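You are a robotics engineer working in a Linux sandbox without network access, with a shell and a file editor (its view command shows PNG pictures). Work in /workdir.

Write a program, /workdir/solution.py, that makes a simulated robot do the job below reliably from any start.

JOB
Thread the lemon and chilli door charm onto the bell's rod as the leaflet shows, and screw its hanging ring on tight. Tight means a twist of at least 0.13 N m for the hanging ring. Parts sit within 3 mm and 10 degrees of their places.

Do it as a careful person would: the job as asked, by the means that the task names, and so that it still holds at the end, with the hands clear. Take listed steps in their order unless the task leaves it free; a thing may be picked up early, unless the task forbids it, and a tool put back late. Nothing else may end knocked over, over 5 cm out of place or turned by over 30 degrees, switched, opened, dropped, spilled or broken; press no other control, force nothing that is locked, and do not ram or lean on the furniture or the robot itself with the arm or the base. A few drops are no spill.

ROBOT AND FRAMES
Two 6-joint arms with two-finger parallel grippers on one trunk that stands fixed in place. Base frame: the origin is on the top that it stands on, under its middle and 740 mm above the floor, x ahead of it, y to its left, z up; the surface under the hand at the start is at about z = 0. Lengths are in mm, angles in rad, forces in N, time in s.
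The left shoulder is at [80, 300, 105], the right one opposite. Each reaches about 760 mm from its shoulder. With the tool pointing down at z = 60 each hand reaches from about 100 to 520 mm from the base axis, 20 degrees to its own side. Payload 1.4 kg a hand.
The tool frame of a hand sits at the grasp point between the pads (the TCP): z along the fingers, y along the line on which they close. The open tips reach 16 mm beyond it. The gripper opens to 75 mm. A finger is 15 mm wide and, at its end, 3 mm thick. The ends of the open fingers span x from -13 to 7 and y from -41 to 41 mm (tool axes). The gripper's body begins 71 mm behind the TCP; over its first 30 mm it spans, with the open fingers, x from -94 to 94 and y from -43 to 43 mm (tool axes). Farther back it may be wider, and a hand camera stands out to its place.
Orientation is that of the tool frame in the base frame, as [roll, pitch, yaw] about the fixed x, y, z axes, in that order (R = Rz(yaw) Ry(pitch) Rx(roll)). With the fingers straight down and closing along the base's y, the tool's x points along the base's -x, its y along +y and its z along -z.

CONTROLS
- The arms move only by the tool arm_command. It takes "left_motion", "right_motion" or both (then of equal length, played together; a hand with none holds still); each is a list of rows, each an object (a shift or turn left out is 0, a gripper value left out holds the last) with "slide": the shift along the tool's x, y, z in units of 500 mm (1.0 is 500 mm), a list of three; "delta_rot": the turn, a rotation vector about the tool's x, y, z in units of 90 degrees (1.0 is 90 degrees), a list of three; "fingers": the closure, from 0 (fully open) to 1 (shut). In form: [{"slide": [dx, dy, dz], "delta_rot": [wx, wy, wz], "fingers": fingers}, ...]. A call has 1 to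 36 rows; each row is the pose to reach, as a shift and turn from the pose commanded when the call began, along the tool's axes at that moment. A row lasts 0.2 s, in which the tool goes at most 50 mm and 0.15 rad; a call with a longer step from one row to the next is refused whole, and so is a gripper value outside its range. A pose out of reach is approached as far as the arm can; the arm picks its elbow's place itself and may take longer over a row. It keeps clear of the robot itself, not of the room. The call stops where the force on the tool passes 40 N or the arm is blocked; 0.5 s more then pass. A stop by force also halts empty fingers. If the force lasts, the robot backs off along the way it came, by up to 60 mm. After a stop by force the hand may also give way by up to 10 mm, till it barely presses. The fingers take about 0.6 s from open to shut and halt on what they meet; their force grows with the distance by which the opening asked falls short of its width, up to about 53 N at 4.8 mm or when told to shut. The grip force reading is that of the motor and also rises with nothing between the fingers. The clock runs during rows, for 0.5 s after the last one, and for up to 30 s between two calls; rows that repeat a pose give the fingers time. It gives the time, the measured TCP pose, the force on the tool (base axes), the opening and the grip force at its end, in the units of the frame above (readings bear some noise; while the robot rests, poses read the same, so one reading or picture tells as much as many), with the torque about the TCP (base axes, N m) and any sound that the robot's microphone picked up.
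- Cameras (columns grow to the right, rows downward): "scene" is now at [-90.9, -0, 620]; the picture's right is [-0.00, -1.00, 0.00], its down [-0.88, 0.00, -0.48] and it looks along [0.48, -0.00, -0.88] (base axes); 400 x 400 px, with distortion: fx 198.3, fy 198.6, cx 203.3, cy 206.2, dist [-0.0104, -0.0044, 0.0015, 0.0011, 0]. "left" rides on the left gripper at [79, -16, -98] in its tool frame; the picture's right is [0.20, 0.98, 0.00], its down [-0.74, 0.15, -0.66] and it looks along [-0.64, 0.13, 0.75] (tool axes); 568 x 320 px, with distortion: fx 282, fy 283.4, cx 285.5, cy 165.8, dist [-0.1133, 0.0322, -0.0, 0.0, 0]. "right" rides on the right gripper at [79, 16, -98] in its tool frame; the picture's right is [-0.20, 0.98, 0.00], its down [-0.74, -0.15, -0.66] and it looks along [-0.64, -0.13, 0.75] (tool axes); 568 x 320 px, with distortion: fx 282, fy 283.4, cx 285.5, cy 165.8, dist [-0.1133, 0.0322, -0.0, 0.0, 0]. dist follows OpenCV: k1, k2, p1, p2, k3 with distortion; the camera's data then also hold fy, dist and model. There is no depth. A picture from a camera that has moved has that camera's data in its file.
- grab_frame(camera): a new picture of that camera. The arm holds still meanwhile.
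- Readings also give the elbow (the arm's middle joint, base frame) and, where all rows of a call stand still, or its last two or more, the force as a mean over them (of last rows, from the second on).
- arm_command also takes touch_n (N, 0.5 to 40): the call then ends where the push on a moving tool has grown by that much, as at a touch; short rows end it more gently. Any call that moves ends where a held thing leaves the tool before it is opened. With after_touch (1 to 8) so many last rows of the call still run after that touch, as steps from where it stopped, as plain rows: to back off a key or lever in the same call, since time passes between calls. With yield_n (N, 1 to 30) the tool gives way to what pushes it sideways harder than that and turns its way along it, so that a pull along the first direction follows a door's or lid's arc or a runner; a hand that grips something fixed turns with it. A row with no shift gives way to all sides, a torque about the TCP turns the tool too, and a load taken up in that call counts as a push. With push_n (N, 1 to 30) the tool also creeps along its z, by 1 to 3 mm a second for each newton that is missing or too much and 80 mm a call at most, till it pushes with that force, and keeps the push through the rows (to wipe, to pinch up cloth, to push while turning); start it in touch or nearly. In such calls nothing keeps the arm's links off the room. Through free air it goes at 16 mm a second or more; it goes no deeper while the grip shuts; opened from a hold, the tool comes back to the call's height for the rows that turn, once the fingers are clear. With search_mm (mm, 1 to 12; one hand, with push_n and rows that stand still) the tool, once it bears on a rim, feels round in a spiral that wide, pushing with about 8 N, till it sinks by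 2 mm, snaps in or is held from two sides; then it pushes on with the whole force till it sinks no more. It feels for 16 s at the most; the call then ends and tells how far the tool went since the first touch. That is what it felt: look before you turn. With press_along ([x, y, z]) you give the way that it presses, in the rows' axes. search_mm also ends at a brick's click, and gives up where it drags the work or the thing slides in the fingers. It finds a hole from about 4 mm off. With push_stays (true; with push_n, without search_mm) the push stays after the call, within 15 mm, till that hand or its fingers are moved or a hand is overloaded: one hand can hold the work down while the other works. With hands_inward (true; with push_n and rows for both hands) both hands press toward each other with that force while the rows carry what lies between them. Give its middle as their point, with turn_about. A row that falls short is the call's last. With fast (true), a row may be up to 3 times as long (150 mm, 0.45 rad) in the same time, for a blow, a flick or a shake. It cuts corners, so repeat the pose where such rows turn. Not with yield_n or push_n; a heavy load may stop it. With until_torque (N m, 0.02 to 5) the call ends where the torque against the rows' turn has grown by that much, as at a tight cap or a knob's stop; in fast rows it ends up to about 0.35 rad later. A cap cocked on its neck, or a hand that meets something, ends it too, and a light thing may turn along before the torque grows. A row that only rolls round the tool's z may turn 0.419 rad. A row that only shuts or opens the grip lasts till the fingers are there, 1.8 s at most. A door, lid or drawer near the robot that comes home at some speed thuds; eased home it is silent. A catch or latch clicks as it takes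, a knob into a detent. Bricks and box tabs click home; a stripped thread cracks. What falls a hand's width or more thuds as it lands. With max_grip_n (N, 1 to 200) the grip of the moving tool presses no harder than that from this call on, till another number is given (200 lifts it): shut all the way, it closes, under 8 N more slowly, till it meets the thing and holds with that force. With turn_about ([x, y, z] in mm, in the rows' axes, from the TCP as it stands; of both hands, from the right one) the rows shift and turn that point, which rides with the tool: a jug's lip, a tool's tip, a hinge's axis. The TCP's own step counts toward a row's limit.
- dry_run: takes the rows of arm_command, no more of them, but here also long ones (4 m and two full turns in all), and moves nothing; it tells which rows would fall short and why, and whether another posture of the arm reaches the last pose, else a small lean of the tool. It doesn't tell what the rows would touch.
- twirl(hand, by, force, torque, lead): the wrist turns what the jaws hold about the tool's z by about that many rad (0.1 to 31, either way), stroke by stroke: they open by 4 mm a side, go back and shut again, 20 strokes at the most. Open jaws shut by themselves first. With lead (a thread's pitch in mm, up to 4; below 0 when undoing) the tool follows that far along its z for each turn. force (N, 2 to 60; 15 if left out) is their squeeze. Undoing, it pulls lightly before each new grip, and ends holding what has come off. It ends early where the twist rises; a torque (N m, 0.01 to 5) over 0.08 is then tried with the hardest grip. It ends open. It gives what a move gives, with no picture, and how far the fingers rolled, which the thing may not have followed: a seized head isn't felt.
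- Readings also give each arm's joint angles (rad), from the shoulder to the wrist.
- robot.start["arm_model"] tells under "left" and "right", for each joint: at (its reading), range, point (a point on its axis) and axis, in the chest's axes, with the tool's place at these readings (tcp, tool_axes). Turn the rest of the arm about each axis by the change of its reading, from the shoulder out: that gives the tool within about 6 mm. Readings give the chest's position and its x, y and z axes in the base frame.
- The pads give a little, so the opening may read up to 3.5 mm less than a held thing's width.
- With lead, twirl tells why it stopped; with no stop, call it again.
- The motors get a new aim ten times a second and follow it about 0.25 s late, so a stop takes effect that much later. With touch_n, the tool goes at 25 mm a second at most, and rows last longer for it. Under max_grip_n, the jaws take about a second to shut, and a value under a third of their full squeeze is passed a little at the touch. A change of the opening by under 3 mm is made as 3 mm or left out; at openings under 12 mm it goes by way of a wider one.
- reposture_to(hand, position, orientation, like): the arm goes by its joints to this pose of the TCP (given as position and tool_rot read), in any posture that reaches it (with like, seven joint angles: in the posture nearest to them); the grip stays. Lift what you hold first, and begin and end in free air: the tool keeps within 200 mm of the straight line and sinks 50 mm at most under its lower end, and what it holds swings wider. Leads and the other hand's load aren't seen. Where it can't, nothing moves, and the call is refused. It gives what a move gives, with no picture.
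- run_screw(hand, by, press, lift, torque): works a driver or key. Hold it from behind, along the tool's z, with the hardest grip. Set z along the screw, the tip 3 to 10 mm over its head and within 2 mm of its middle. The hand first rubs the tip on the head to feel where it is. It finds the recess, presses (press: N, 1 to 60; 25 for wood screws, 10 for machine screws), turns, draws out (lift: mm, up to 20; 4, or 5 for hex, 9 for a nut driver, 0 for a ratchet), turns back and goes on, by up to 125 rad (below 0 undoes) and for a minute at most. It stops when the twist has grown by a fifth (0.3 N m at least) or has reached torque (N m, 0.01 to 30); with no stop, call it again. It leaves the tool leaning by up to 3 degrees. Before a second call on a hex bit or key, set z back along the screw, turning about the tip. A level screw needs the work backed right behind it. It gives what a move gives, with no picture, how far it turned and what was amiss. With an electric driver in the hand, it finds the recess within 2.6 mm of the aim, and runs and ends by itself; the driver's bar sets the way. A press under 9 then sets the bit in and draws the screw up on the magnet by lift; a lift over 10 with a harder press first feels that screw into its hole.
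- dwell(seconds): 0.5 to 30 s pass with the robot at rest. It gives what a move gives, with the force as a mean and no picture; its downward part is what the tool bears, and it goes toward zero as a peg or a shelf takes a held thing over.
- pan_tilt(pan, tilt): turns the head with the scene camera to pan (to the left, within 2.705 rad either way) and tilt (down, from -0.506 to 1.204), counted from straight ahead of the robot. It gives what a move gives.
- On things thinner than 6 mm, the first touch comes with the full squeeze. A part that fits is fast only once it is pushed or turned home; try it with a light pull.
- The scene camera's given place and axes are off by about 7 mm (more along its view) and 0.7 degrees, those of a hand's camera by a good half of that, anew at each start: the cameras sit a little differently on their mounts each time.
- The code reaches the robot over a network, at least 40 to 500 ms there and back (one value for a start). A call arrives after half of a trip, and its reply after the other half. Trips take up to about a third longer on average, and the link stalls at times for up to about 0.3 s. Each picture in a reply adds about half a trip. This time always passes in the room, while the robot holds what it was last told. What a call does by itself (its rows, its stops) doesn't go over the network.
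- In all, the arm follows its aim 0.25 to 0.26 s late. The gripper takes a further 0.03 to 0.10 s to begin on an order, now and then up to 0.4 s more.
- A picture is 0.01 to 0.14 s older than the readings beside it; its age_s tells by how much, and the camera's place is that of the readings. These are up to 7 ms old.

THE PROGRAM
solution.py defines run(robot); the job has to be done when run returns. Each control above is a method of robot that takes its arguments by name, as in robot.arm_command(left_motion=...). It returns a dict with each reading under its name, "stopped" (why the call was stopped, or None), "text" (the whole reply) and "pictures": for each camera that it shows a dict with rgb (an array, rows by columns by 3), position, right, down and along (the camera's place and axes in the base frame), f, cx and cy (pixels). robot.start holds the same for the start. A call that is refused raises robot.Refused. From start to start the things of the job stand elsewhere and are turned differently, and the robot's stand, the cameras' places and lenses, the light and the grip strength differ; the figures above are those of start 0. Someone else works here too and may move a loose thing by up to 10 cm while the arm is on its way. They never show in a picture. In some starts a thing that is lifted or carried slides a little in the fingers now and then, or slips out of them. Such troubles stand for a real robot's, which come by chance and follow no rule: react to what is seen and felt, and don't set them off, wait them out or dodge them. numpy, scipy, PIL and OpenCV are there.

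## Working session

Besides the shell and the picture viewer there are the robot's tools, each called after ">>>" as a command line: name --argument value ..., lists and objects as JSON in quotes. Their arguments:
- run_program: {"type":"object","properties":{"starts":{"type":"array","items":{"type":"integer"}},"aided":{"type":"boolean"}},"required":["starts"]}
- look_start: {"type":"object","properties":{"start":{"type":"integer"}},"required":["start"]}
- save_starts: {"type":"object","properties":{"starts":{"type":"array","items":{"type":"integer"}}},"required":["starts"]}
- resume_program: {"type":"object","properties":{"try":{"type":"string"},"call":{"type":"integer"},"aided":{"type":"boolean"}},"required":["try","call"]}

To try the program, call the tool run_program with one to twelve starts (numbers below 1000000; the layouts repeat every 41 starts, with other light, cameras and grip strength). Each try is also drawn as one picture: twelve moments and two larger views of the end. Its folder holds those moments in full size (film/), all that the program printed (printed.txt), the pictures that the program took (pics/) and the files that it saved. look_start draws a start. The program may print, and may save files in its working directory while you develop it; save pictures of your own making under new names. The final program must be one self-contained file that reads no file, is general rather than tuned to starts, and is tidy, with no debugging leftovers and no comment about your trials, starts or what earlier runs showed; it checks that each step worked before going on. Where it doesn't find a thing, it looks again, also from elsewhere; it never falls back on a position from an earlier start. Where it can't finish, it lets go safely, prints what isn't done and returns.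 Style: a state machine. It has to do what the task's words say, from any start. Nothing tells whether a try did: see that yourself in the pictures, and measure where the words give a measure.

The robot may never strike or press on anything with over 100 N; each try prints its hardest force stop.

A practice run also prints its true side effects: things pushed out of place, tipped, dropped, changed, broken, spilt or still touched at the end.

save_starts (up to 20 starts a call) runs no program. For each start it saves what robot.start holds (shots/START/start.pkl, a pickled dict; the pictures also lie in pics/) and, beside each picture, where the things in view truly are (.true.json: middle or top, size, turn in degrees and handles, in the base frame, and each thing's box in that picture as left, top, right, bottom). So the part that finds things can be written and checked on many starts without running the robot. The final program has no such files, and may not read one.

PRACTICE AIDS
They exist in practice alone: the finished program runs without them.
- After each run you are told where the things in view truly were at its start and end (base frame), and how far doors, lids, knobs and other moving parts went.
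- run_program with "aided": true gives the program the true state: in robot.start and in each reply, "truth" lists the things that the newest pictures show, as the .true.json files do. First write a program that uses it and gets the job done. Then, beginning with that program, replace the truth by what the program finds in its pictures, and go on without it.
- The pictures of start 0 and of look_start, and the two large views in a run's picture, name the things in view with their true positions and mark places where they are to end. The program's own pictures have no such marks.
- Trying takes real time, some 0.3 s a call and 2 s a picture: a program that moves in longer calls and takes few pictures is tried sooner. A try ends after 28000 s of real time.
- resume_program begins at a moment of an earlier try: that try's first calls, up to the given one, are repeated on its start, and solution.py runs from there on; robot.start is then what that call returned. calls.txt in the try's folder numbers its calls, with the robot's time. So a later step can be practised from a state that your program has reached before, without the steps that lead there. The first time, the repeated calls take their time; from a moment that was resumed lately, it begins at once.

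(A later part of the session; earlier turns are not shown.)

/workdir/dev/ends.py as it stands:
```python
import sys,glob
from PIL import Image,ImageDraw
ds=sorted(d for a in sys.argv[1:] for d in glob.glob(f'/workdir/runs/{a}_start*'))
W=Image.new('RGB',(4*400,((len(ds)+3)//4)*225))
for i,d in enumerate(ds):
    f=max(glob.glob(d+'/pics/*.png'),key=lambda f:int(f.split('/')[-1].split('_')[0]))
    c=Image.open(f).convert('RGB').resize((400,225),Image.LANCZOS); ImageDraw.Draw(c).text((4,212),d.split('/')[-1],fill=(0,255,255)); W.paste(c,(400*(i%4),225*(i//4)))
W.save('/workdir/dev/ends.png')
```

>>> run_program --starts '[538,539,540,541,542,543,544,545,546,547,575,578]'

```text
start 538: the program ran to its end; ended at 1678 s after 718 calls; force stops 0; side effects: none; picture: runs/062_start538/film.png
truly, at the start (base frame, mm): coal bead middle [246.0, 227.0, 18.0], turned 173.0 degrees; resin lemon middle [230.0, 484.0, 22.0], turned 169.0 degrees; resin chilli middle [192.0, -108.0, 11.0], turned -84.0 degrees; resin chilli middle [321.0, -109.0, 11.0], turned -95.0 degrees; resin chilli middle [123.0, -204.0, 7.0], turned -104.0 degrees; resin chilli middle [278.0, -109.0, 11.0], turned -86.0 degrees; resin chilli middle [360.0, -111.0, 11.0], turned 94.0 degrees; hanging ring middle [177.0, 245.0, 13.0], turned 62.0 degrees; lemon board middle [257.0, 289.0, 12.0], turned -95.0 degrees; chilli tray middle [276.0, -110.0, 6.0], turned -90.0 degrees; bell rod middle [236.0, 90.0, 114.0], turned -90.0 degrees; threading block middle [236.0, 90.0, 14.0], turned -90.0 degrees; charm leaflet middle [548.0, 39.0, 133.0], turned -89.0 degrees
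truly, at the end (base frame, mm): coal bead middle [236.0, 91.0, 68.0], turned 68.0 degrees; resin lemon middle [235.0, 91.0, 101.0], turned 16.0 degrees; resin chilli middle [238.0, 88.0, 161.0], turned -76.0 degrees; resin chilli middle [233.0, 95.0, 175.0], turned 95.0 degrees; resin chilli middle [237.0, 88.0, 133.0], turned -89.0 degrees; resin chilli middle [234.0, 95.0, 147.0], turned 80.0 degrees; resin chilli middle [236.0, 87.0, 189.0], turned -101.0 degrees; hanging ring middle [236.0, 91.0, 217.0], turned -59.0 degrees; lemon board middle [257.0, 289.0, 12.0], turned -95.0 degrees; chilli tray middle [276.0, -110.0, 6.0], turned -90.0 degrees; bell rod middle [236.0, 91.0, 114.0], turned -90.0 degrees; threading block middle [236.0, 90.0, 14.0], turned -90.0 degrees
THREAD: the left hand strays from its way down the rod
THREAD: the left hand strays from its way down the rod
THREAD: the left hand strays from its way down the rod
The charm is threaded and its ring is tight.

start 539: the program ran to its end; ended at 1612 s after 746 calls; force stops 0; side effects: none; picture: runs/062_start539/film.png
truly, at the start (base frame, mm): coal bead middle [250.0, 366.0, 18.0], turned 94.0 degrees; resin lemon middle [420.0, 298.0, 22.0], turned -55.0 degrees; resin chilli middle [284.0, -213.0, 7.0], turned -10.0 degrees; resin chilli middle [370.0, -109.0, 11.0], turned -95.0 degrees; resin chilli middle [281.0, -111.0, 11.0], turned 86.0 degrees; resin chilli middle [328.0, -109.0, 11.0], turned -86.0 degrees; resin chilli middle [410.0, -111.0, 11.0], turned 94.0 degrees; hanging ring middle [346.0, 198.0, 10.0], turned 110.0 degrees; lemon board middle [296.0, 290.0, 12.0], turned -90.0 degrees; chilli tray middle [326.0, -110.0, 6.0], turned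 -90.0 degrees; charm leaflet middle [567.0, 119.0, 133.0], turned -88.0 degrees; bell rod middle [286.0, 90.0, 114.0], turned -90.0 degrees; threading block middle [286.0, 90.0, 14.0], turned -90.0 degrees
truly, at the end (base frame, mm): coal bead middle [286.0, 89.0, 68.0], turned 90.0 degrees; resin lemon middle [286.0, 89.0, 101.0], turned -87.0 degrees; resin chilli middle [289.0, 86.0, 133.0], turned -90.0 degrees; resin chilli middle [285.0, 93.0, 147.0], turned 80.0 degrees; resin chilli middle [288.0, 85.0, 189.0], turned -99.0 degrees; resin chilli middle [284.0, 93.0, 175.0], turned 95.0 degrees; resin chilli middle [289.0, 86.0, 161.0], turned -76.0 degrees; hanging ring middle [287.0, 89.0, 217.0], turned -68.0 degrees; lemon board middle [296.0, 290.0, 12.0], turned -90.0 degrees; bell rod middle [287.0, 89.0, 114.0], turned -89.0 degrees; chilli tray middle [326.0, -110.0, 6.0], turned -90.0 degrees; threading block middle [286.0, 90.0, 14.0], turned -90.0 degrees
THREAD: the lemon did not go over the rod's tip
FIND: the green chilli could not be measured
The charm is threaded and its ring is tight.

start 540: the program ran to its end; ended at 1479 s after 717 calls; force stops 0; side effects: none; picture: runs/062_start540/film.png
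truly, at the start (base frame, mm): coal bead middle [264.0, 326.0, 18.0], turned 103.0 degrees; resin lemon middle [292.0, 421.0, 35.0], turned 61.0 degrees; resin chilli middle [242.0, -58.0, 11.0], turned -84.0 degrees; resin chilli middle [371.0, -59.0, 11.0], turned -95.0 degrees; resin chilli middle [281.0, -61.0, 11.0], turned 86.0 degrees; resin chilli middle [328.0, -59.0, 11.0], turned -86.0 degrees; resin chilli middle [410.0, -61.0, 11.0], turned 94.0 degrees; hanging ring middle [213.0, 300.0, 13.0], turned -50.0 degrees; lemon board middle [296.0, 340.0, 12.0], turned -90.0 degrees; bell rod middle [286.0, 140.0, 114.0], turned -90.0 degrees; threading block middle [286.0, 140.0, 14.0], turned -90.0 degrees; chilli tray middle [326.0, -60.0, 6.0], turned -90.0 degrees; charm leaflet middle [566.0, 79.0, 133.0], turned -90.0 degrees
truly, at the end (base frame, mm): resin lemon middle [287.0, 140.0, 101.0], turned -3.0 degrees; resin chilli middle [289.0, 136.0, 133.0], turned -89.0 degrees; resin chilli middle [285.0, 143.0, 175.0], turned 96.0 degrees; resin chilli middle [289.0, 137.0, 161.0], turned -75.0 degrees; resin chilli middle [285.0, 144.0, 147.0], turned 80.0 degrees; resin chilli middle [288.0, 136.0, 189.0], turned -101.0 degrees; hanging ring middle [287.0, 140.0, 217.0], turned -31.0 degrees; lemon board middle [296.0, 340.0, 12.0], turned -90.0 degrees; bell rod middle [287.0, 140.0, 114.0], turned -88.0 degrees; threading block middle [286.0, 140.0, 14.0], turned -90.0 degrees
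The charm is threaded and its ring is tight.

start 541: the program ran to its end; ended at 1440 s after 645 calls; force stops 0; side effects: none; picture: runs/062_start541/film.png
truly, at the start (base frame, mm): coal bead middle [231.0, 367.0, 10.0], turned -93.0 degrees; resin chilli middle [194.0, -180.0, 11.0], turned -71.0 degrees; resin chilli middle [319.0, -151.0, 11.0], turned -82.0 degrees; resin chilli middle [233.0, -174.0, 11.0], turned 99.0 degrees; resin chilli middle [278.0, -161.0, 11.0], turned -73.0 degrees; resin chilli middle [358.0, -145.0, 11.0], turned 107.0 degrees; hanging ring middle [265.0, 246.0, 16.0], turned -35.0 degrees; lemon board middle [265.0, 242.0, 12.0], turned -98.0 degrees; chilli tray middle [276.0, -163.0, 6.0], turned -77.0 degrees; charm leaflet middle [542.0, 46.0, 133.0], turned -90.0 degrees; bell rod middle [236.0, 40.0, 114.0], turned -90.0 degrees; threading block middle [236.0, 40.0, 14.0], turned -90.0 degrees
truly, at the end (base frame, mm): resin lemon middle [236.0, 40.0, 101.0], turned -33.0 degrees; resin chilli middle [239.0, 37.0, 161.0], turned -75.0 degrees; resin chilli middle [234.0, 43.0, 175.0], turned 95.0 degrees; resin chilli middle [237.0, 36.0, 189.0], turned -101.0 degrees; resin chilli middle [235.0, 44.0, 147.0], turned 80.0 degrees; resin chilli middle [239.0, 36.0, 133.0], turned -89.0 degrees; hanging ring middle [237.0, 40.0, 217.0], turned -69.0 degrees; lemon board middle [265.0, 242.0, 12.0], turned -98.0 degrees; chilli tray middle [276.0, -163.0, 6.0], turned -77.0 degrees
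The charm is threaded and its ring is tight.

start 542: the program ran to its end; ended at 1415 s after 673 calls; force stops 0; side effects: none; picture: runs/062_start542/film.png
truly, at the start (base frame, mm): coal bead middle [309.0, 218.0, 18.0], turned 63.0 degrees; resin lemon middle [349.0, 298.0, 35.0], turned -137.0 degrees; resin chilli middle [242.0, -158.0, 11.0], turned -84.0 degrees; resin chilli middle [371.0, -159.0, 11.0], turned -95.0 degrees; resin chilli middle [177.0, -135.0, 7.0], turned 72.0 degrees; resin chilli middle [328.0, -159.0, 11.0], turned -86.0 degrees; resin chilli middle [410.0, -161.0, 11.0], turned 94.0 degrees; hanging ring middle [205.0, 186.0, 8.0], turned 6.0 degrees; lemon board middle [292.0, 231.0, 12.0], turned -88.0 degrees; chilli tray middle [326.0, -160.0, 6.0], turned -90.0 degrees; bell rod middle [286.0, 40.0, 114.0], turned -90.0 degrees; threading block middle [286.0, 40.0, 14.0], turned -90.0 degrees; charm leaflet middle [605.0, -66.0, 133.0], turned -89.0 degrees
truly, at the end (base frame, mm): resin lemon middle [287.0, 40.0, 101.0], turned 92.0 degrees; resin chilli middle [289.0, 36.0, 133.0], turned -90.0 degrees; resin chilli middle [285.0, 44.0, 175.0], turned 96.0 degrees; resin chilli middle [288.0, 36.0, 189.0], turned -101.0 degrees; resin chilli middle [286.0, 44.0, 147.0], turned 81.0 degrees; resin chilli middle [290.0, 37.0, 161.0], turned -74.0 degrees; hanging ring middle [287.0, 40.0, 217.0], turned -82.0 degrees; lemon board middle [292.0, 231.0, 12.0], turned -88.0 degrees; chilli tray middle [326.0, -160.0, 6.0], turned -90.0 degrees
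The charm is threaded and its ring is tight.

start 543: the program ran to its end; ended at 1529 s after 679 calls; force stops 0; side effects: none; picture: runs/062_start543/film.png
truly, at the start (base frame, mm): coal bead middle [229.0, 249.0, 18.0], turned 174.0 degrees; resin lemon middle [228.0, 185.0, 35.0], turned -57.0 degrees; resin chilli middle [192.0, -208.0, 11.0], turned -84.0 degrees; resin chilli middle [321.0, -209.0, 11.0], turned -95.0 degrees; resin chilli middle [231.0, -211.0, 11.0], turned 86.0 degrees; resin chilli middle [278.0, -209.0, 11.0], turned -86.0 degrees; resin chilli middle [360.0, -211.0, 11.0], turned 94.0 degrees; hanging ring middle [190.0, 96.0, 11.0], turned 129.0 degrees; chilli tray middle [276.0, -210.0, 6.0], turned -90.0 degrees; lemon board middle [246.0, 190.0, 12.0], turned -90.0 degrees; charm leaflet middle [547.0, 90.0, 133.0], turned -93.0 degrees; bell rod middle [236.0, -10.0, 114.0], turned -90.0 degrees; threading block middle [236.0, -10.0, 14.0], turned -90.0 degrees
truly, at the end (base frame, mm): resin lemon middle [237.0, -11.0, 101.0], turned -124.0 degrees; resin chilli middle [238.0, -15.0, 189.0], turned -100.0 degrees; resin chilli middle [235.0, -7.0, 175.0], turned 96.0 degrees; resin chilli middle [240.0, -14.0, 161.0], turned -76.0 degrees; resin chilli middle [235.0, -7.0, 147.0], turned 80.0 degrees; resin chilli middle [239.0, -14.0, 133.0], turned -89.0 degrees; hanging ring middle [237.0, -11.0, 217.0], turned 46.0 degrees; chilli tray middle [276.0, -210.0, 6.0], turned -90.0 degrees; lemon board middle [246.0, 190.0, 12.0], turned -90.0 degrees
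PICK: the green chilli is not where it lay
PICK: the green chilli slipped out of the fingers
RECOVER: the right arm was stopped: stopped in row 1 (right hand): the held thing left the tool; the commanded pose is now the measured one
The charm is threaded and its ring is tight.

start 544: the program ran to its end; ended at 1541 s after 675 calls; force stops 0; side effects: none; picture: runs/062_start544/film.png
truly, at the start (base frame, mm): coal bead middle [306.0, 294.0, 18.0], turned -174.0 degrees; resin lemon middle [296.0, 373.0, 35.0], turned 40.0 degrees; resin chilli middle [192.0, -108.0, 11.0], turned -84.0 degrees; resin chilli middle [321.0, -109.0, 11.0], turned -95.0 degrees; resin chilli middle [131.0, -166.0, 7.0], turned -74.0 degrees; resin chilli middle [278.0, -109.0, 11.0], turned -86.0 degrees; resin chilli middle [360.0, -111.0, 11.0], turned 94.0 degrees; hanging ring middle [177.0, 198.0, 8.0], turned -90.0 degrees; lemon board middle [249.0, 294.0, 12.0], turned -89.0 degrees; chilli tray middle [276.0, -110.0, 6.0], turned -90.0 degrees; bell rod middle [236.0, 90.0, 114.0], turned -90.0 degrees; threading block middle [236.0, 90.0, 14.0], turned -90.0 degrees; charm leaflet middle [542.0, -4.0, 133.0], turned -86.0 degrees
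truly, at the end (base frame, mm): resin lemon middle [237.0, 90.0, 101.0], turned 13.0 degrees; resin chilli middle [240.0, 86.0, 161.0], turned -77.0 degrees; resin chilli middle [235.0, 93.0, 175.0], turned 94.0 degrees; resin chilli middle [239.0, 86.0, 133.0], turned -90.0 degrees; resin chilli middle [236.0, 94.0, 147.0], turned 79.0 degrees; resin chilli middle [238.0, 86.0, 189.0], turned -101.0 degrees; hanging ring middle [237.0, 89.0, 217.0], turned -54.0 degrees; lemon board middle [249.0, 294.0, 12.0], turned -89.0 degrees; chilli tray middle [276.0, -110.0, 6.0], turned -90.0 degrees; bell rod middle [237.0, 90.0, 114.0], turned -89.0 degrees; threading block middle [236.0, 90.0, 14.0], turned -90.0 degrees
PICK: the coal bead is not where it lay
The charm is threaded and its ring is tight.

start 545: the program ran to its end; ended at 1381 s after 673 calls; force stops 0; side effects: none; picture: runs/062_start545/film.png
truly, at the start (base frame, mm): coal bead middle [251.0, 171.0, 18.0], turned -126.0 degrees; resin lemon middle [440.0, 227.0, 22.0], turned -94.0 degrees; resin chilli middle [127.0, -188.0, 7.0], turned 133.0 degrees; resin chilli middle [320.0, -191.0, 11.0], turned -92.0 degrees; resin chilli middle [231.0, -199.0, 11.0], turned 89.0 degrees; resin chilli middle [278.0, -193.0, 11.0], turned -83.0 degrees; resin chilli middle [359.0, -191.0, 11.0], turned 97.0 degrees; hanging ring middle [313.0, 103.0, 9.0], turned 144.0 degrees; chilli tray middle [276.0, -195.0, 6.0], turned -87.0 degrees; lemon board middle [241.0, 192.0, 12.0], turned -91.0 degrees; charm leaflet middle [547.0, -64.0, 133.0], turned -90.0 degrees; bell rod middle [236.0, -10.0, 114.0], turned -90.0 degrees; threading block middle [236.0, -10.0, 14.0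], turned -90.0 degrees
truly, at the end (base frame, mm): coal bead middle [236.0, -9.0, 68.0], turned -115.0 degrees; resin lemon middle [236.0, -9.0, 101.0], turned -41.0 degrees; resin chilli middle [237.0, -13.0, 189.0], turned -99.0 degrees; resin chilli middle [234.0, -6.0, 175.0], turned 98.0 degrees; resin chilli middle [239.0, -12.0, 161.0], turned -74.0 degrees; resin chilli middle [235.0, -5.0, 147.0], turned 82.0 degrees; resin chilli middle [238.0, -13.0, 133.0], turned -87.0 degrees; hanging ring middle [236.0, -9.0, 217.0], turned -67.0 degrees; chilli tray middle [276.0, -195.0, 6.0], turned -87.0 degrees; lemon board middle [240.0, 192.0, 12.0], turned -91.0 degrees
The charm is threaded and its ring is tight.

start 546: the program ran to its end; ended at 1607 s after 638 calls; force stops 0; side effects: none; picture: runs/062_start546/film.png
truly, at the start (base frame, mm): coal bead middle [385.0, 175.0, 10.0], turned -152.0 degrees; resin lemon middle [287.0, 266.0, 35.0], turned 99.0 degrees; resin chilli middle [262.0, -248.0, 12.0], turned -111.0 degrees; resin chilli middle [371.0, -209.0, 11.0], turned -95.0 degrees; resin chilli middle [175.0, -247.0, 7.0], turned 108.0 degrees; resin chilli middle [328.0, -209.0, 11.0], turned -86.0 degrees; resin chilli middle [410.0, -211.0, 11.0], turned 94.0 degrees; hanging ring middle [235.0, 142.0, 16.0], turned -103.0 degrees; chilli tray middle [326.0, -210.0, 6.0], turned -90.0 degrees; lemon board middle [292.0, 203.0, 12.0], turned -86.0 degrees; bell rod middle [286.0, -10.0, 114.0], turned -90.0 degrees; charm leaflet middle [575.0, -28.0, 133.0], turned -93.0 degrees; threading block middle [286.0, -10.0, 14.0], turned -90.0 degrees
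truly, at the end (base frame, mm): resin lemon middle [286.0, -9.0, 101.0], turned -41.0 degrees; resin chilli middle [288.0, -13.0, 133.0], turned -92.0 degrees; resin chilli middle [284.0, -6.0, 175.0], turned 94.0 degrees; resin chilli middle [287.0, -13.0, 189.0], turned -101.0 degrees; resin chilli middle [285.0, -6.0, 147.0], turned 78.0 degrees; resin chilli middle [289.0, -13.0, 161.0], turned -78.0 degrees; hanging ring middle [285.0, -9.0, 217.0], turned 59.0 degrees; chilli tray middle [326.0, -210.0, 6.0], turned -90.0 degrees; lemon board middle [292.0, 203.0, 12.0], turned -86.0 degrees
FIND: the lemon could not be measured
The charm is threaded and its ring is tight.

start 547: the program ran to its end; ended at 1668 s after 716 calls; force stops 0; side effects: none; picture: runs/062_start547/film.png
truly, at the start (base frame, mm): coal bead middle [222.0, 335.0, 11.0], turned -179.0 degrees; resin lemon middle [488.0, 296.0, 22.0], turned -65.0 degrees; resin chilli middle [242.0, -158.0, 11.0], turned -84.0 degrees; resin chilli middle [371.0, -159.0, 11.0], turned -95.0 degrees; resin chilli middle [281.0, -161.0, 11.0], turned 86.0 degrees; resin chilli middle [328.0, -159.0, 11.0], turned -86.0 degrees; resin chilli middle [410.0, -161.0, 11.0], turned 94.0 degrees; hanging ring middle [333.0, 325.0, 12.0], turned -11.0 degrees; lemon board middle [299.0, 237.0, 12.0], turned -89.0 degrees; chilli tray middle [326.0, -160.0, 6.0], turned -90.0 degrees; bell rod middle [286.0, 40.0, 114.0], turned -90.0 degrees; threading block middle [286.0, 40.0, 14.0], turned -90.0 degrees; charm leaflet middle [594.0, 68.0, 133.0], turned -85.0 degrees
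truly, at the end (base frame, mm): coal bead middle [286.0, 39.0, 68.0], turned 22.0 degrees; resin lemon middle [287.0, 39.0, 101.0], turned -61.0 degrees; resin chilli middle [289.0, 36.0, 161.0], turned -78.0 degrees; resin chilli middle [285.0, 43.0, 175.0], turned 92.0 degrees; resin chilli middle [288.0, 35.0, 189.0], turned -102.0 degrees; resin chilli middle [286.0, 43.0, 147.0], turned 78.0 degrees; resin chilli middle [288.0, 36.0, 133.0], turned -92.0 degrees; hanging ring middle [286.0, 39.0, 217.0], turned -21.0 degrees; lemon board middle [299.0, 237.0, 12.0], turned -89.0 degrees; chilli tray middle [326.0, -160.0, 6.0], turned -90.0 degrees
THREAD: the lemon did not go over the rod's tip
THREAD: the left hand strays from its way down the rod
The charm is threaded and its ring is tight.

start 575: the program ran to its end; ended at 1449 s after 631 calls; force stops 0; side effects: none; picture: runs/062_start575/film.png
truly, at the start (base frame, mm): coal bead middle [340.0, 339.0, 18.0], turned -5.0 degrees; resin lemon middle [277.0, 304.0, 35.0], turned 74.0 degrees; resin chilli middle [242.0, -108.0, 11.0], turned -84.0 degrees; resin chilli middle [371.0, -109.0, 11.0], turned -95.0 degrees; resin chilli middle [173.0, -214.0, 7.0], turned -61.0 degrees; resin chilli middle [328.0, -109.0, 11.0], turned -86.0 degrees; resin chilli middle [410.0, -111.0, 11.0], turned 94.0 degrees; hanging ring middle [252.0, 211.0, 16.0], turned 88.0 degrees; lemon board middle [273.0, 294.0, 12.0], turned -92.0 degrees; chilli tray middle [326.0, -110.0, 6.0], turned -90.0 degrees; charm leaflet middle [604.0, 154.0, 133.0], turned -88.0 degrees; bell rod middle [286.0, 90.0, 114.0], turned -90.0 degrees; threading block middle [286.0, 90.0, 14.0], turned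 -90.0 degrees
truly, at the end (base frame, mm): resin lemon middle [287.0, 90.0, 101.0], turned 109.0 degrees; resin chilli middle [288.0, 85.0, 189.0], turned -102.0 degrees; resin chilli middle [285.0, 93.0, 175.0], turned 93.0 degrees; resin chilli middle [290.0, 86.0, 161.0], turned -77.0 degrees; resin chilli middle [286.0, 94.0, 147.0], turned 80.0 degrees; resin chilli middle [289.0, 86.0, 133.0], turned -91.0 degrees; hanging ring middle [287.0, 90.0, 217.0], turned -75.0 degrees; lemon board middle [273.0, 294.0, 12.0], turned -92.0 degrees; chilli tray middle [327.0, -110.0, 6.0], turned -90.0 degrees; bell rod middle [287.0, 90.0, 114.0], turned -88.0 degrees; threading block middle [286.0, 90.0, 14.0], turned -90.0 degrees
The charm is threaded and its ring is tight.

start 578: the program ran to its end; ended at 1342 s after 660 calls; force stops 0; side effects: none; picture: runs/062_start578/film.png
truly, at the start (base frame, mm): coal bead middle [374.0, 258.0, 18.0], turned -134.0 degrees; resin lemon middle [244.0, 307.0, 35.0], turned 73.0 degrees; resin chilli middle [242.0, -158.0, 11.0], turned -84.0 degrees; resin chilli middle [371.0, -159.0, 11.0], turned -95.0 degrees; resin chilli middle [281.0, -161.0, 11.0], turned 86.0 degrees; resin chilli middle [328.0, -159.0, 11.0], turned -86.0 degrees; resin chilli middle [410.0, -161.0, 11.0], turned 94.0 degrees; hanging ring middle [241.0, 229.0, 9.0], turned -169.0 degrees; lemon board middle [322.0, 263.0, 12.0], turned -73.0 degrees; chilli tray middle [326.0, -160.0, 6.0], turned -90.0 degrees; charm leaflet middle [564.0, 99.0, 133.0], turned -90.0 degrees; bell rod middle [286.0, 40.0, 114.0], turned -90.0 degrees; threading block middle [286.0, 40.0, 14.0], turned -90.0 degrees
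truly, at the end (base frame, mm): coal bead middle [288.0, 41.0, 68.0], turned -134.0 degrees; resin lemon middle [287.0, 41.0, 101.0], turned -46.0 degrees; resin chilli middle [289.0, 37.0, 133.0], turned -93.0 degrees; resin chilli middle [285.0, 45.0, 175.0], turned 91.0 degrees; resin chilli middle [290.0, 38.0, 161.0], turned -78.0 degrees; resin chilli middle [286.0, 45.0, 147.0], turned 77.0 degrees; resin chilli middle [289.0, 37.0, 189.0], turned -101.0 degrees; hanging ring middle [287.0, 41.0, 217.0], turned -75.0 degrees; lemon board middle [322.0, 263.0, 12.0], turned -73.0 degrees; chilli tray middle [326.0, -160.0, 6.0], turned -90.0 degrees
The charm is threaded and its ring is tight.
```

```bash
cd /workdir && cmp solution.py solution_final14.py && echo same && wc solution.py && python dev/ends.py 062 && ls -la dev/ends.png
```

```text
same
  2816  16056 134260 solution.py
-rw-r--r-- 1 agent agent 1464690 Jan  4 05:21 dev/ends.png
```

View /workdir/dev/ends.png

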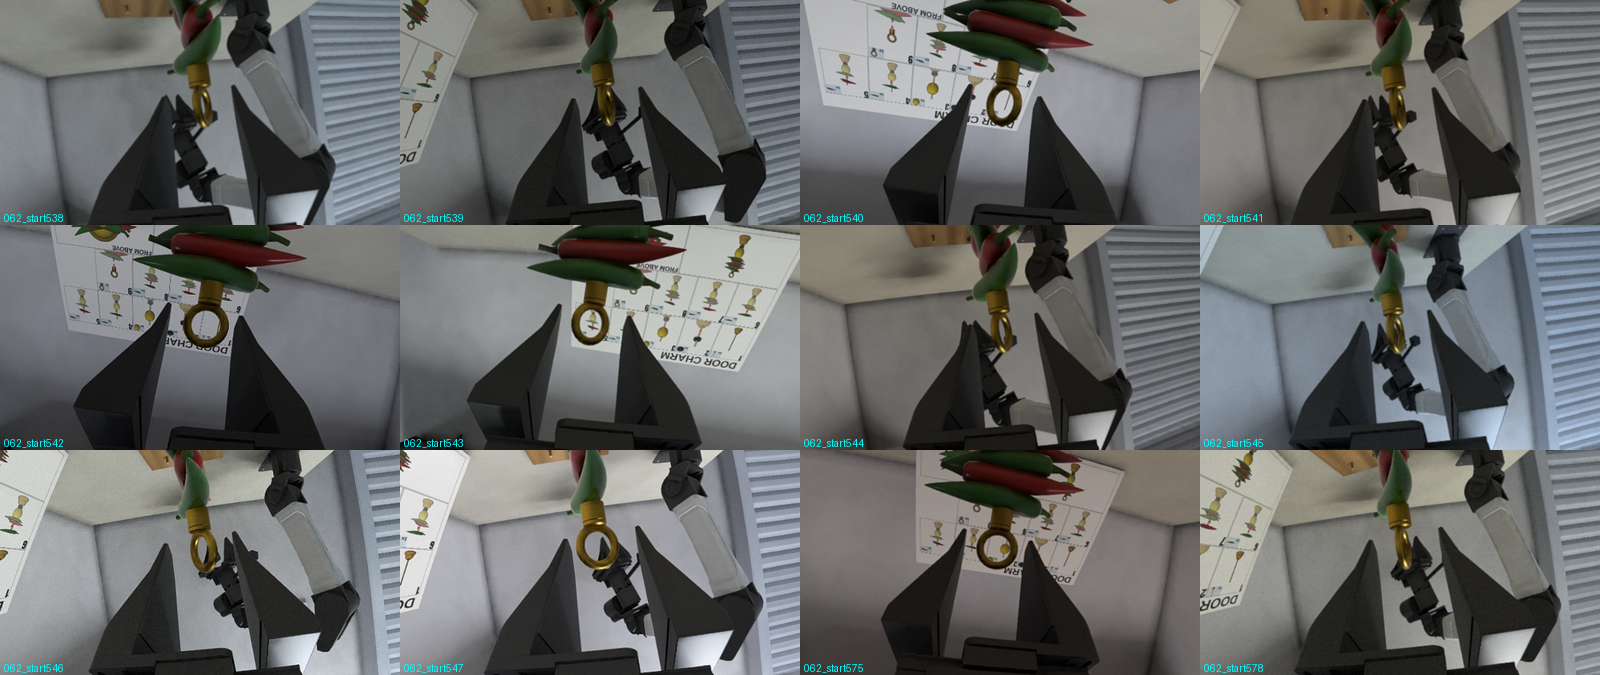

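```bash
cd /workdir && ls runs | tail -15 && sed -n 1,200p solution.py
```

```text
060_start534
060_start537
061_start440
062_start538
062_start539
062_start540
062_start541
062_start542
062_start543
062_start544
062_start545
062_start546
062_start547
062_start575
062_start578
"""Thread the lemon and chilli door charm onto the bell's rod and screw its ring on tight.

The program is a state machine (class Job).  It finds the things in the pictures by fitting
their outlines, calibrates both arms on the threading block, and then takes each part in the
leaflet's order.  One hand threads the part while the other hand's camera watches the rod.

Lengths are in mm and angles in rad.  Poses are 4 x 4 matrices in the base frame.
"""
import contextlib
import enum
import itertools
import re
from collections import namedtuple
from dataclasses import dataclass

import cv2
import numpy as np
from scipy.linalg import block_diag
from scipy.optimize import least_squares
from scipy.spatial.distance import cdist
from scipy.spatial.transform import Rotation


class Setback(Exception):
    """A step did not work out as planned.  The weight tells how much that counts."""

    def __init__(self, what, weight=1):
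        super().__init__(what)
        self.weight = weight


# ------------------------------------------------------------------------------ geometry

X, Y, Z = np.eye(3)
DEG = np.pi / 180


def norm(v):
    return np.linalg.norm(v, axis=-1)


def dot(a, b):
    return np.sum(a * b, axis=-1)


def unit(v):
    return v / np.maximum(norm(v), 1e-12)[..., None]


def wrap(angle):
    return (angle + np.pi) % (2 * np.pi) - np.pi


def rot(axis, angle=1.0):
    """Rotation matrices for the rotation vectors axis * angle."""
    v = np.asarray(axis, float) * np.asarray(angle, float)[..., None]
    return Rotation.from_rotvec(v.reshape(-1, 3)).as_matrix().reshape(v.shape + (3,))


def rotvec(R):
    return Rotation.from_matrix(R.reshape(-1, 3, 3)).as_rotvec().reshape(R.shape[:-1])


def turned(R, v):
    return (R @ np.asarray(v, float)[..., None])[..., 0]


def angle_about(axis, a, b):
    """The turn about the axis that takes direction a toward direction b."""
    return np.arctan2(dot(axis, np.cross(a, b)), dot(a, b) - dot(a, axis) * dot(b, axis))


def angle_between(a, b):
    return np.arctan2(norm(np.cross(a, b)), dot(a, b))


def swing(a, b):
    """The least rotation that takes direction a to direction b."""
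    return rot(unit(np.cross(a, b)), angle_between(a, b))


def heading(v):
    return np.arctan2(v[..., 1], v[..., 0])


def pose(R=np.eye(3), p=(0, 0, 0)):
    R, p = np.asarray(R, float), np.asarray(p, float)
    T = np.zeros(np.broadcast_shapes(R.shape[:-2], p.shape[:-1]) + (4, 4))
    T[..., :3, :3], T[..., :3, 3], T[..., 3, 3] = R, p, 1
    return T


def pose_from_axes(axes, p):
    u, _, v = np.linalg.svd(np.array(axes, float).T)
    return pose(u @ v, p)


def axes(T):
    return T[..., :3, :3]


def place(T):
    return T[..., :3, 3]


def inverse(T):
    back = np.swapaxes(axes(T), -1, -2)
    return pose(back, -turned(back, place(T)))


def mapped(T, points):
    """Points (n, 3) or one point, given in the frame T, in T's parent frame."""
    points = np.asarray(points, float)
    if points.ndim == 1:
        return turned(axes(T), points) + place(T)
    return points @ np.swapaxes(axes(T), -1, -2) + place(T)[..., None, :]


def shifted(T, shift):
    return pose(axes(T), place(T) + shift)


def nudged(T, step):
    """T shifted by step[:3] and turned about its own origin by step[3:]."""
    return pose(rot(step[..., 3:]) @ axes(T), place(T) + step[..., :3])


def step_between(A, B):
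    """The step by which A has to be nudged to become B."""
    turn = rotvec(axes(B) @ np.swapaxes(axes(A), -1, -2))
    return np.concatenate([place(B) - place(A), turn], axis=-1)


def about(point, R):
    """The motion that turns by R about a point."""
    return pose(R, point - turned(R, point))


def tool_axes(azimuth, tilt):
    """Fingers down, then tilted toward the azimuth; they close along a level line."""
    return rot(Z, azimuth) @ rot(-Y, tilt) @ np.diag([-1.0, 1.0, -1.0])


def grid(*ranges):
    """All combinations of the ranges' values, as one flat array for each range."""
    return [values.ravel() for values in np.meshgrid(*ranges, indexing="ij")]


def ramp(value, zero, one):
    return np.clip((value - zero) / (one - zero), 0, 1)


# ------------------------------------------------------------------------------ arm model

JOINTS = [0, 1, 3, 4, 5, 6]          # the third of the seven joint readings is a dummy
FULL_OPENING = 75.0
FOOT_HALF, FOOT_TOP = np.array([38.0, 102.0]), 8.0     # of the plate on which an arm stands
COLUMN_RADIUS, COLUMN_TOP = 36.0, 67.0                 # of the column on that plate


class Arm:
    """Kinematics of one arm, as the motors read it and as it truly stands.

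    Joint angles q are always the motors' readings.  The calibration holds the joints' zero
    errors (6), the camera's mounting error (6) and the tool's error in the home posture (3).
    """

    HOME = np.array([0.007, 0.45, 1.3, 1.41, 1.566, 0.005])
    SPREAD = np.r_[np.array([0.6, 0.4, 0.4, 3.0, 1.5, 3.5]) * DEG,
                   [3.5] * 3, [0.4 * DEG] * 3, [1.5] * 3]
    SAG_PER_NM = np.array([0, 0.025, 0.015, 0.2, 0.1, 0.2]) * DEG
    PLAY = np.array([0, 0.05, 0.1, 0.2, 0.17, 0.1]) * DEG
    STIFFNESS = np.array([80.0, 80, 80, 10, 10, 10])             # N m for a rad of lag
    LINK_KG = np.array([0, 1.3, 1.0, 0.45, 0.4, 0.6])

    def __init__(self, name, start):
        self.name, self.side = name, 1 if name == "left" else -1
        model, chest = start["arm_model"][name], np.array(start["chest position"])
        self.zero = np.array(model["at"])[JOINTS]
        self.limits = np.array(model["range"])[JOINTS]
        self.point = np.array(model["point"])[JOINTS] + chest
        self.axis = unit(np.array(model["axis"])[JOINTS])
        self.flange = pose_from_axes(model["tool_axes"], model["tcp"] + chest)
        p = self.point
        stretched = self.zero[2] - angle_about(self.axis[1], p[2] - p[1], p[3] - p[2])
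        self.limits[2, 0] = stretched + 0.15           # keeps off the elbow's singularity
        self.limits[4] += [0.2, -0.2]                  # and off the wrist's
        self.wrist = p[4] + self.axis[4] * dot(p[5] - p[4], self.axis[4])
        self.mass_at = np.array([p[0], (p[1] + p[2]) / 2, (p[2] + p[3]) / 2, (p[3] + p[4]) / 2,
                                 p[5], mapped(self.flange, [-35, 0, -90])])
        self.note(start)
        self.mount = inverse(self.read) @ camera_pose(start["pictures"][name])
        self.aim = self.read                           # the pose last commanded
        self.set_calibration(np.zeros(15))
        self.foot = pose(p=p[0] * [1, 1, 0])
        self.parked = self.q                           # where it waits while the other arm works
        self.load = None                               # the part in the fingers
        self.grasp = None                              # its pose in the tool frame
        self.held_width = None                         # the opening as it read when it was gripped
        self.way_out = []                              # poses that lead out of close quarters
```

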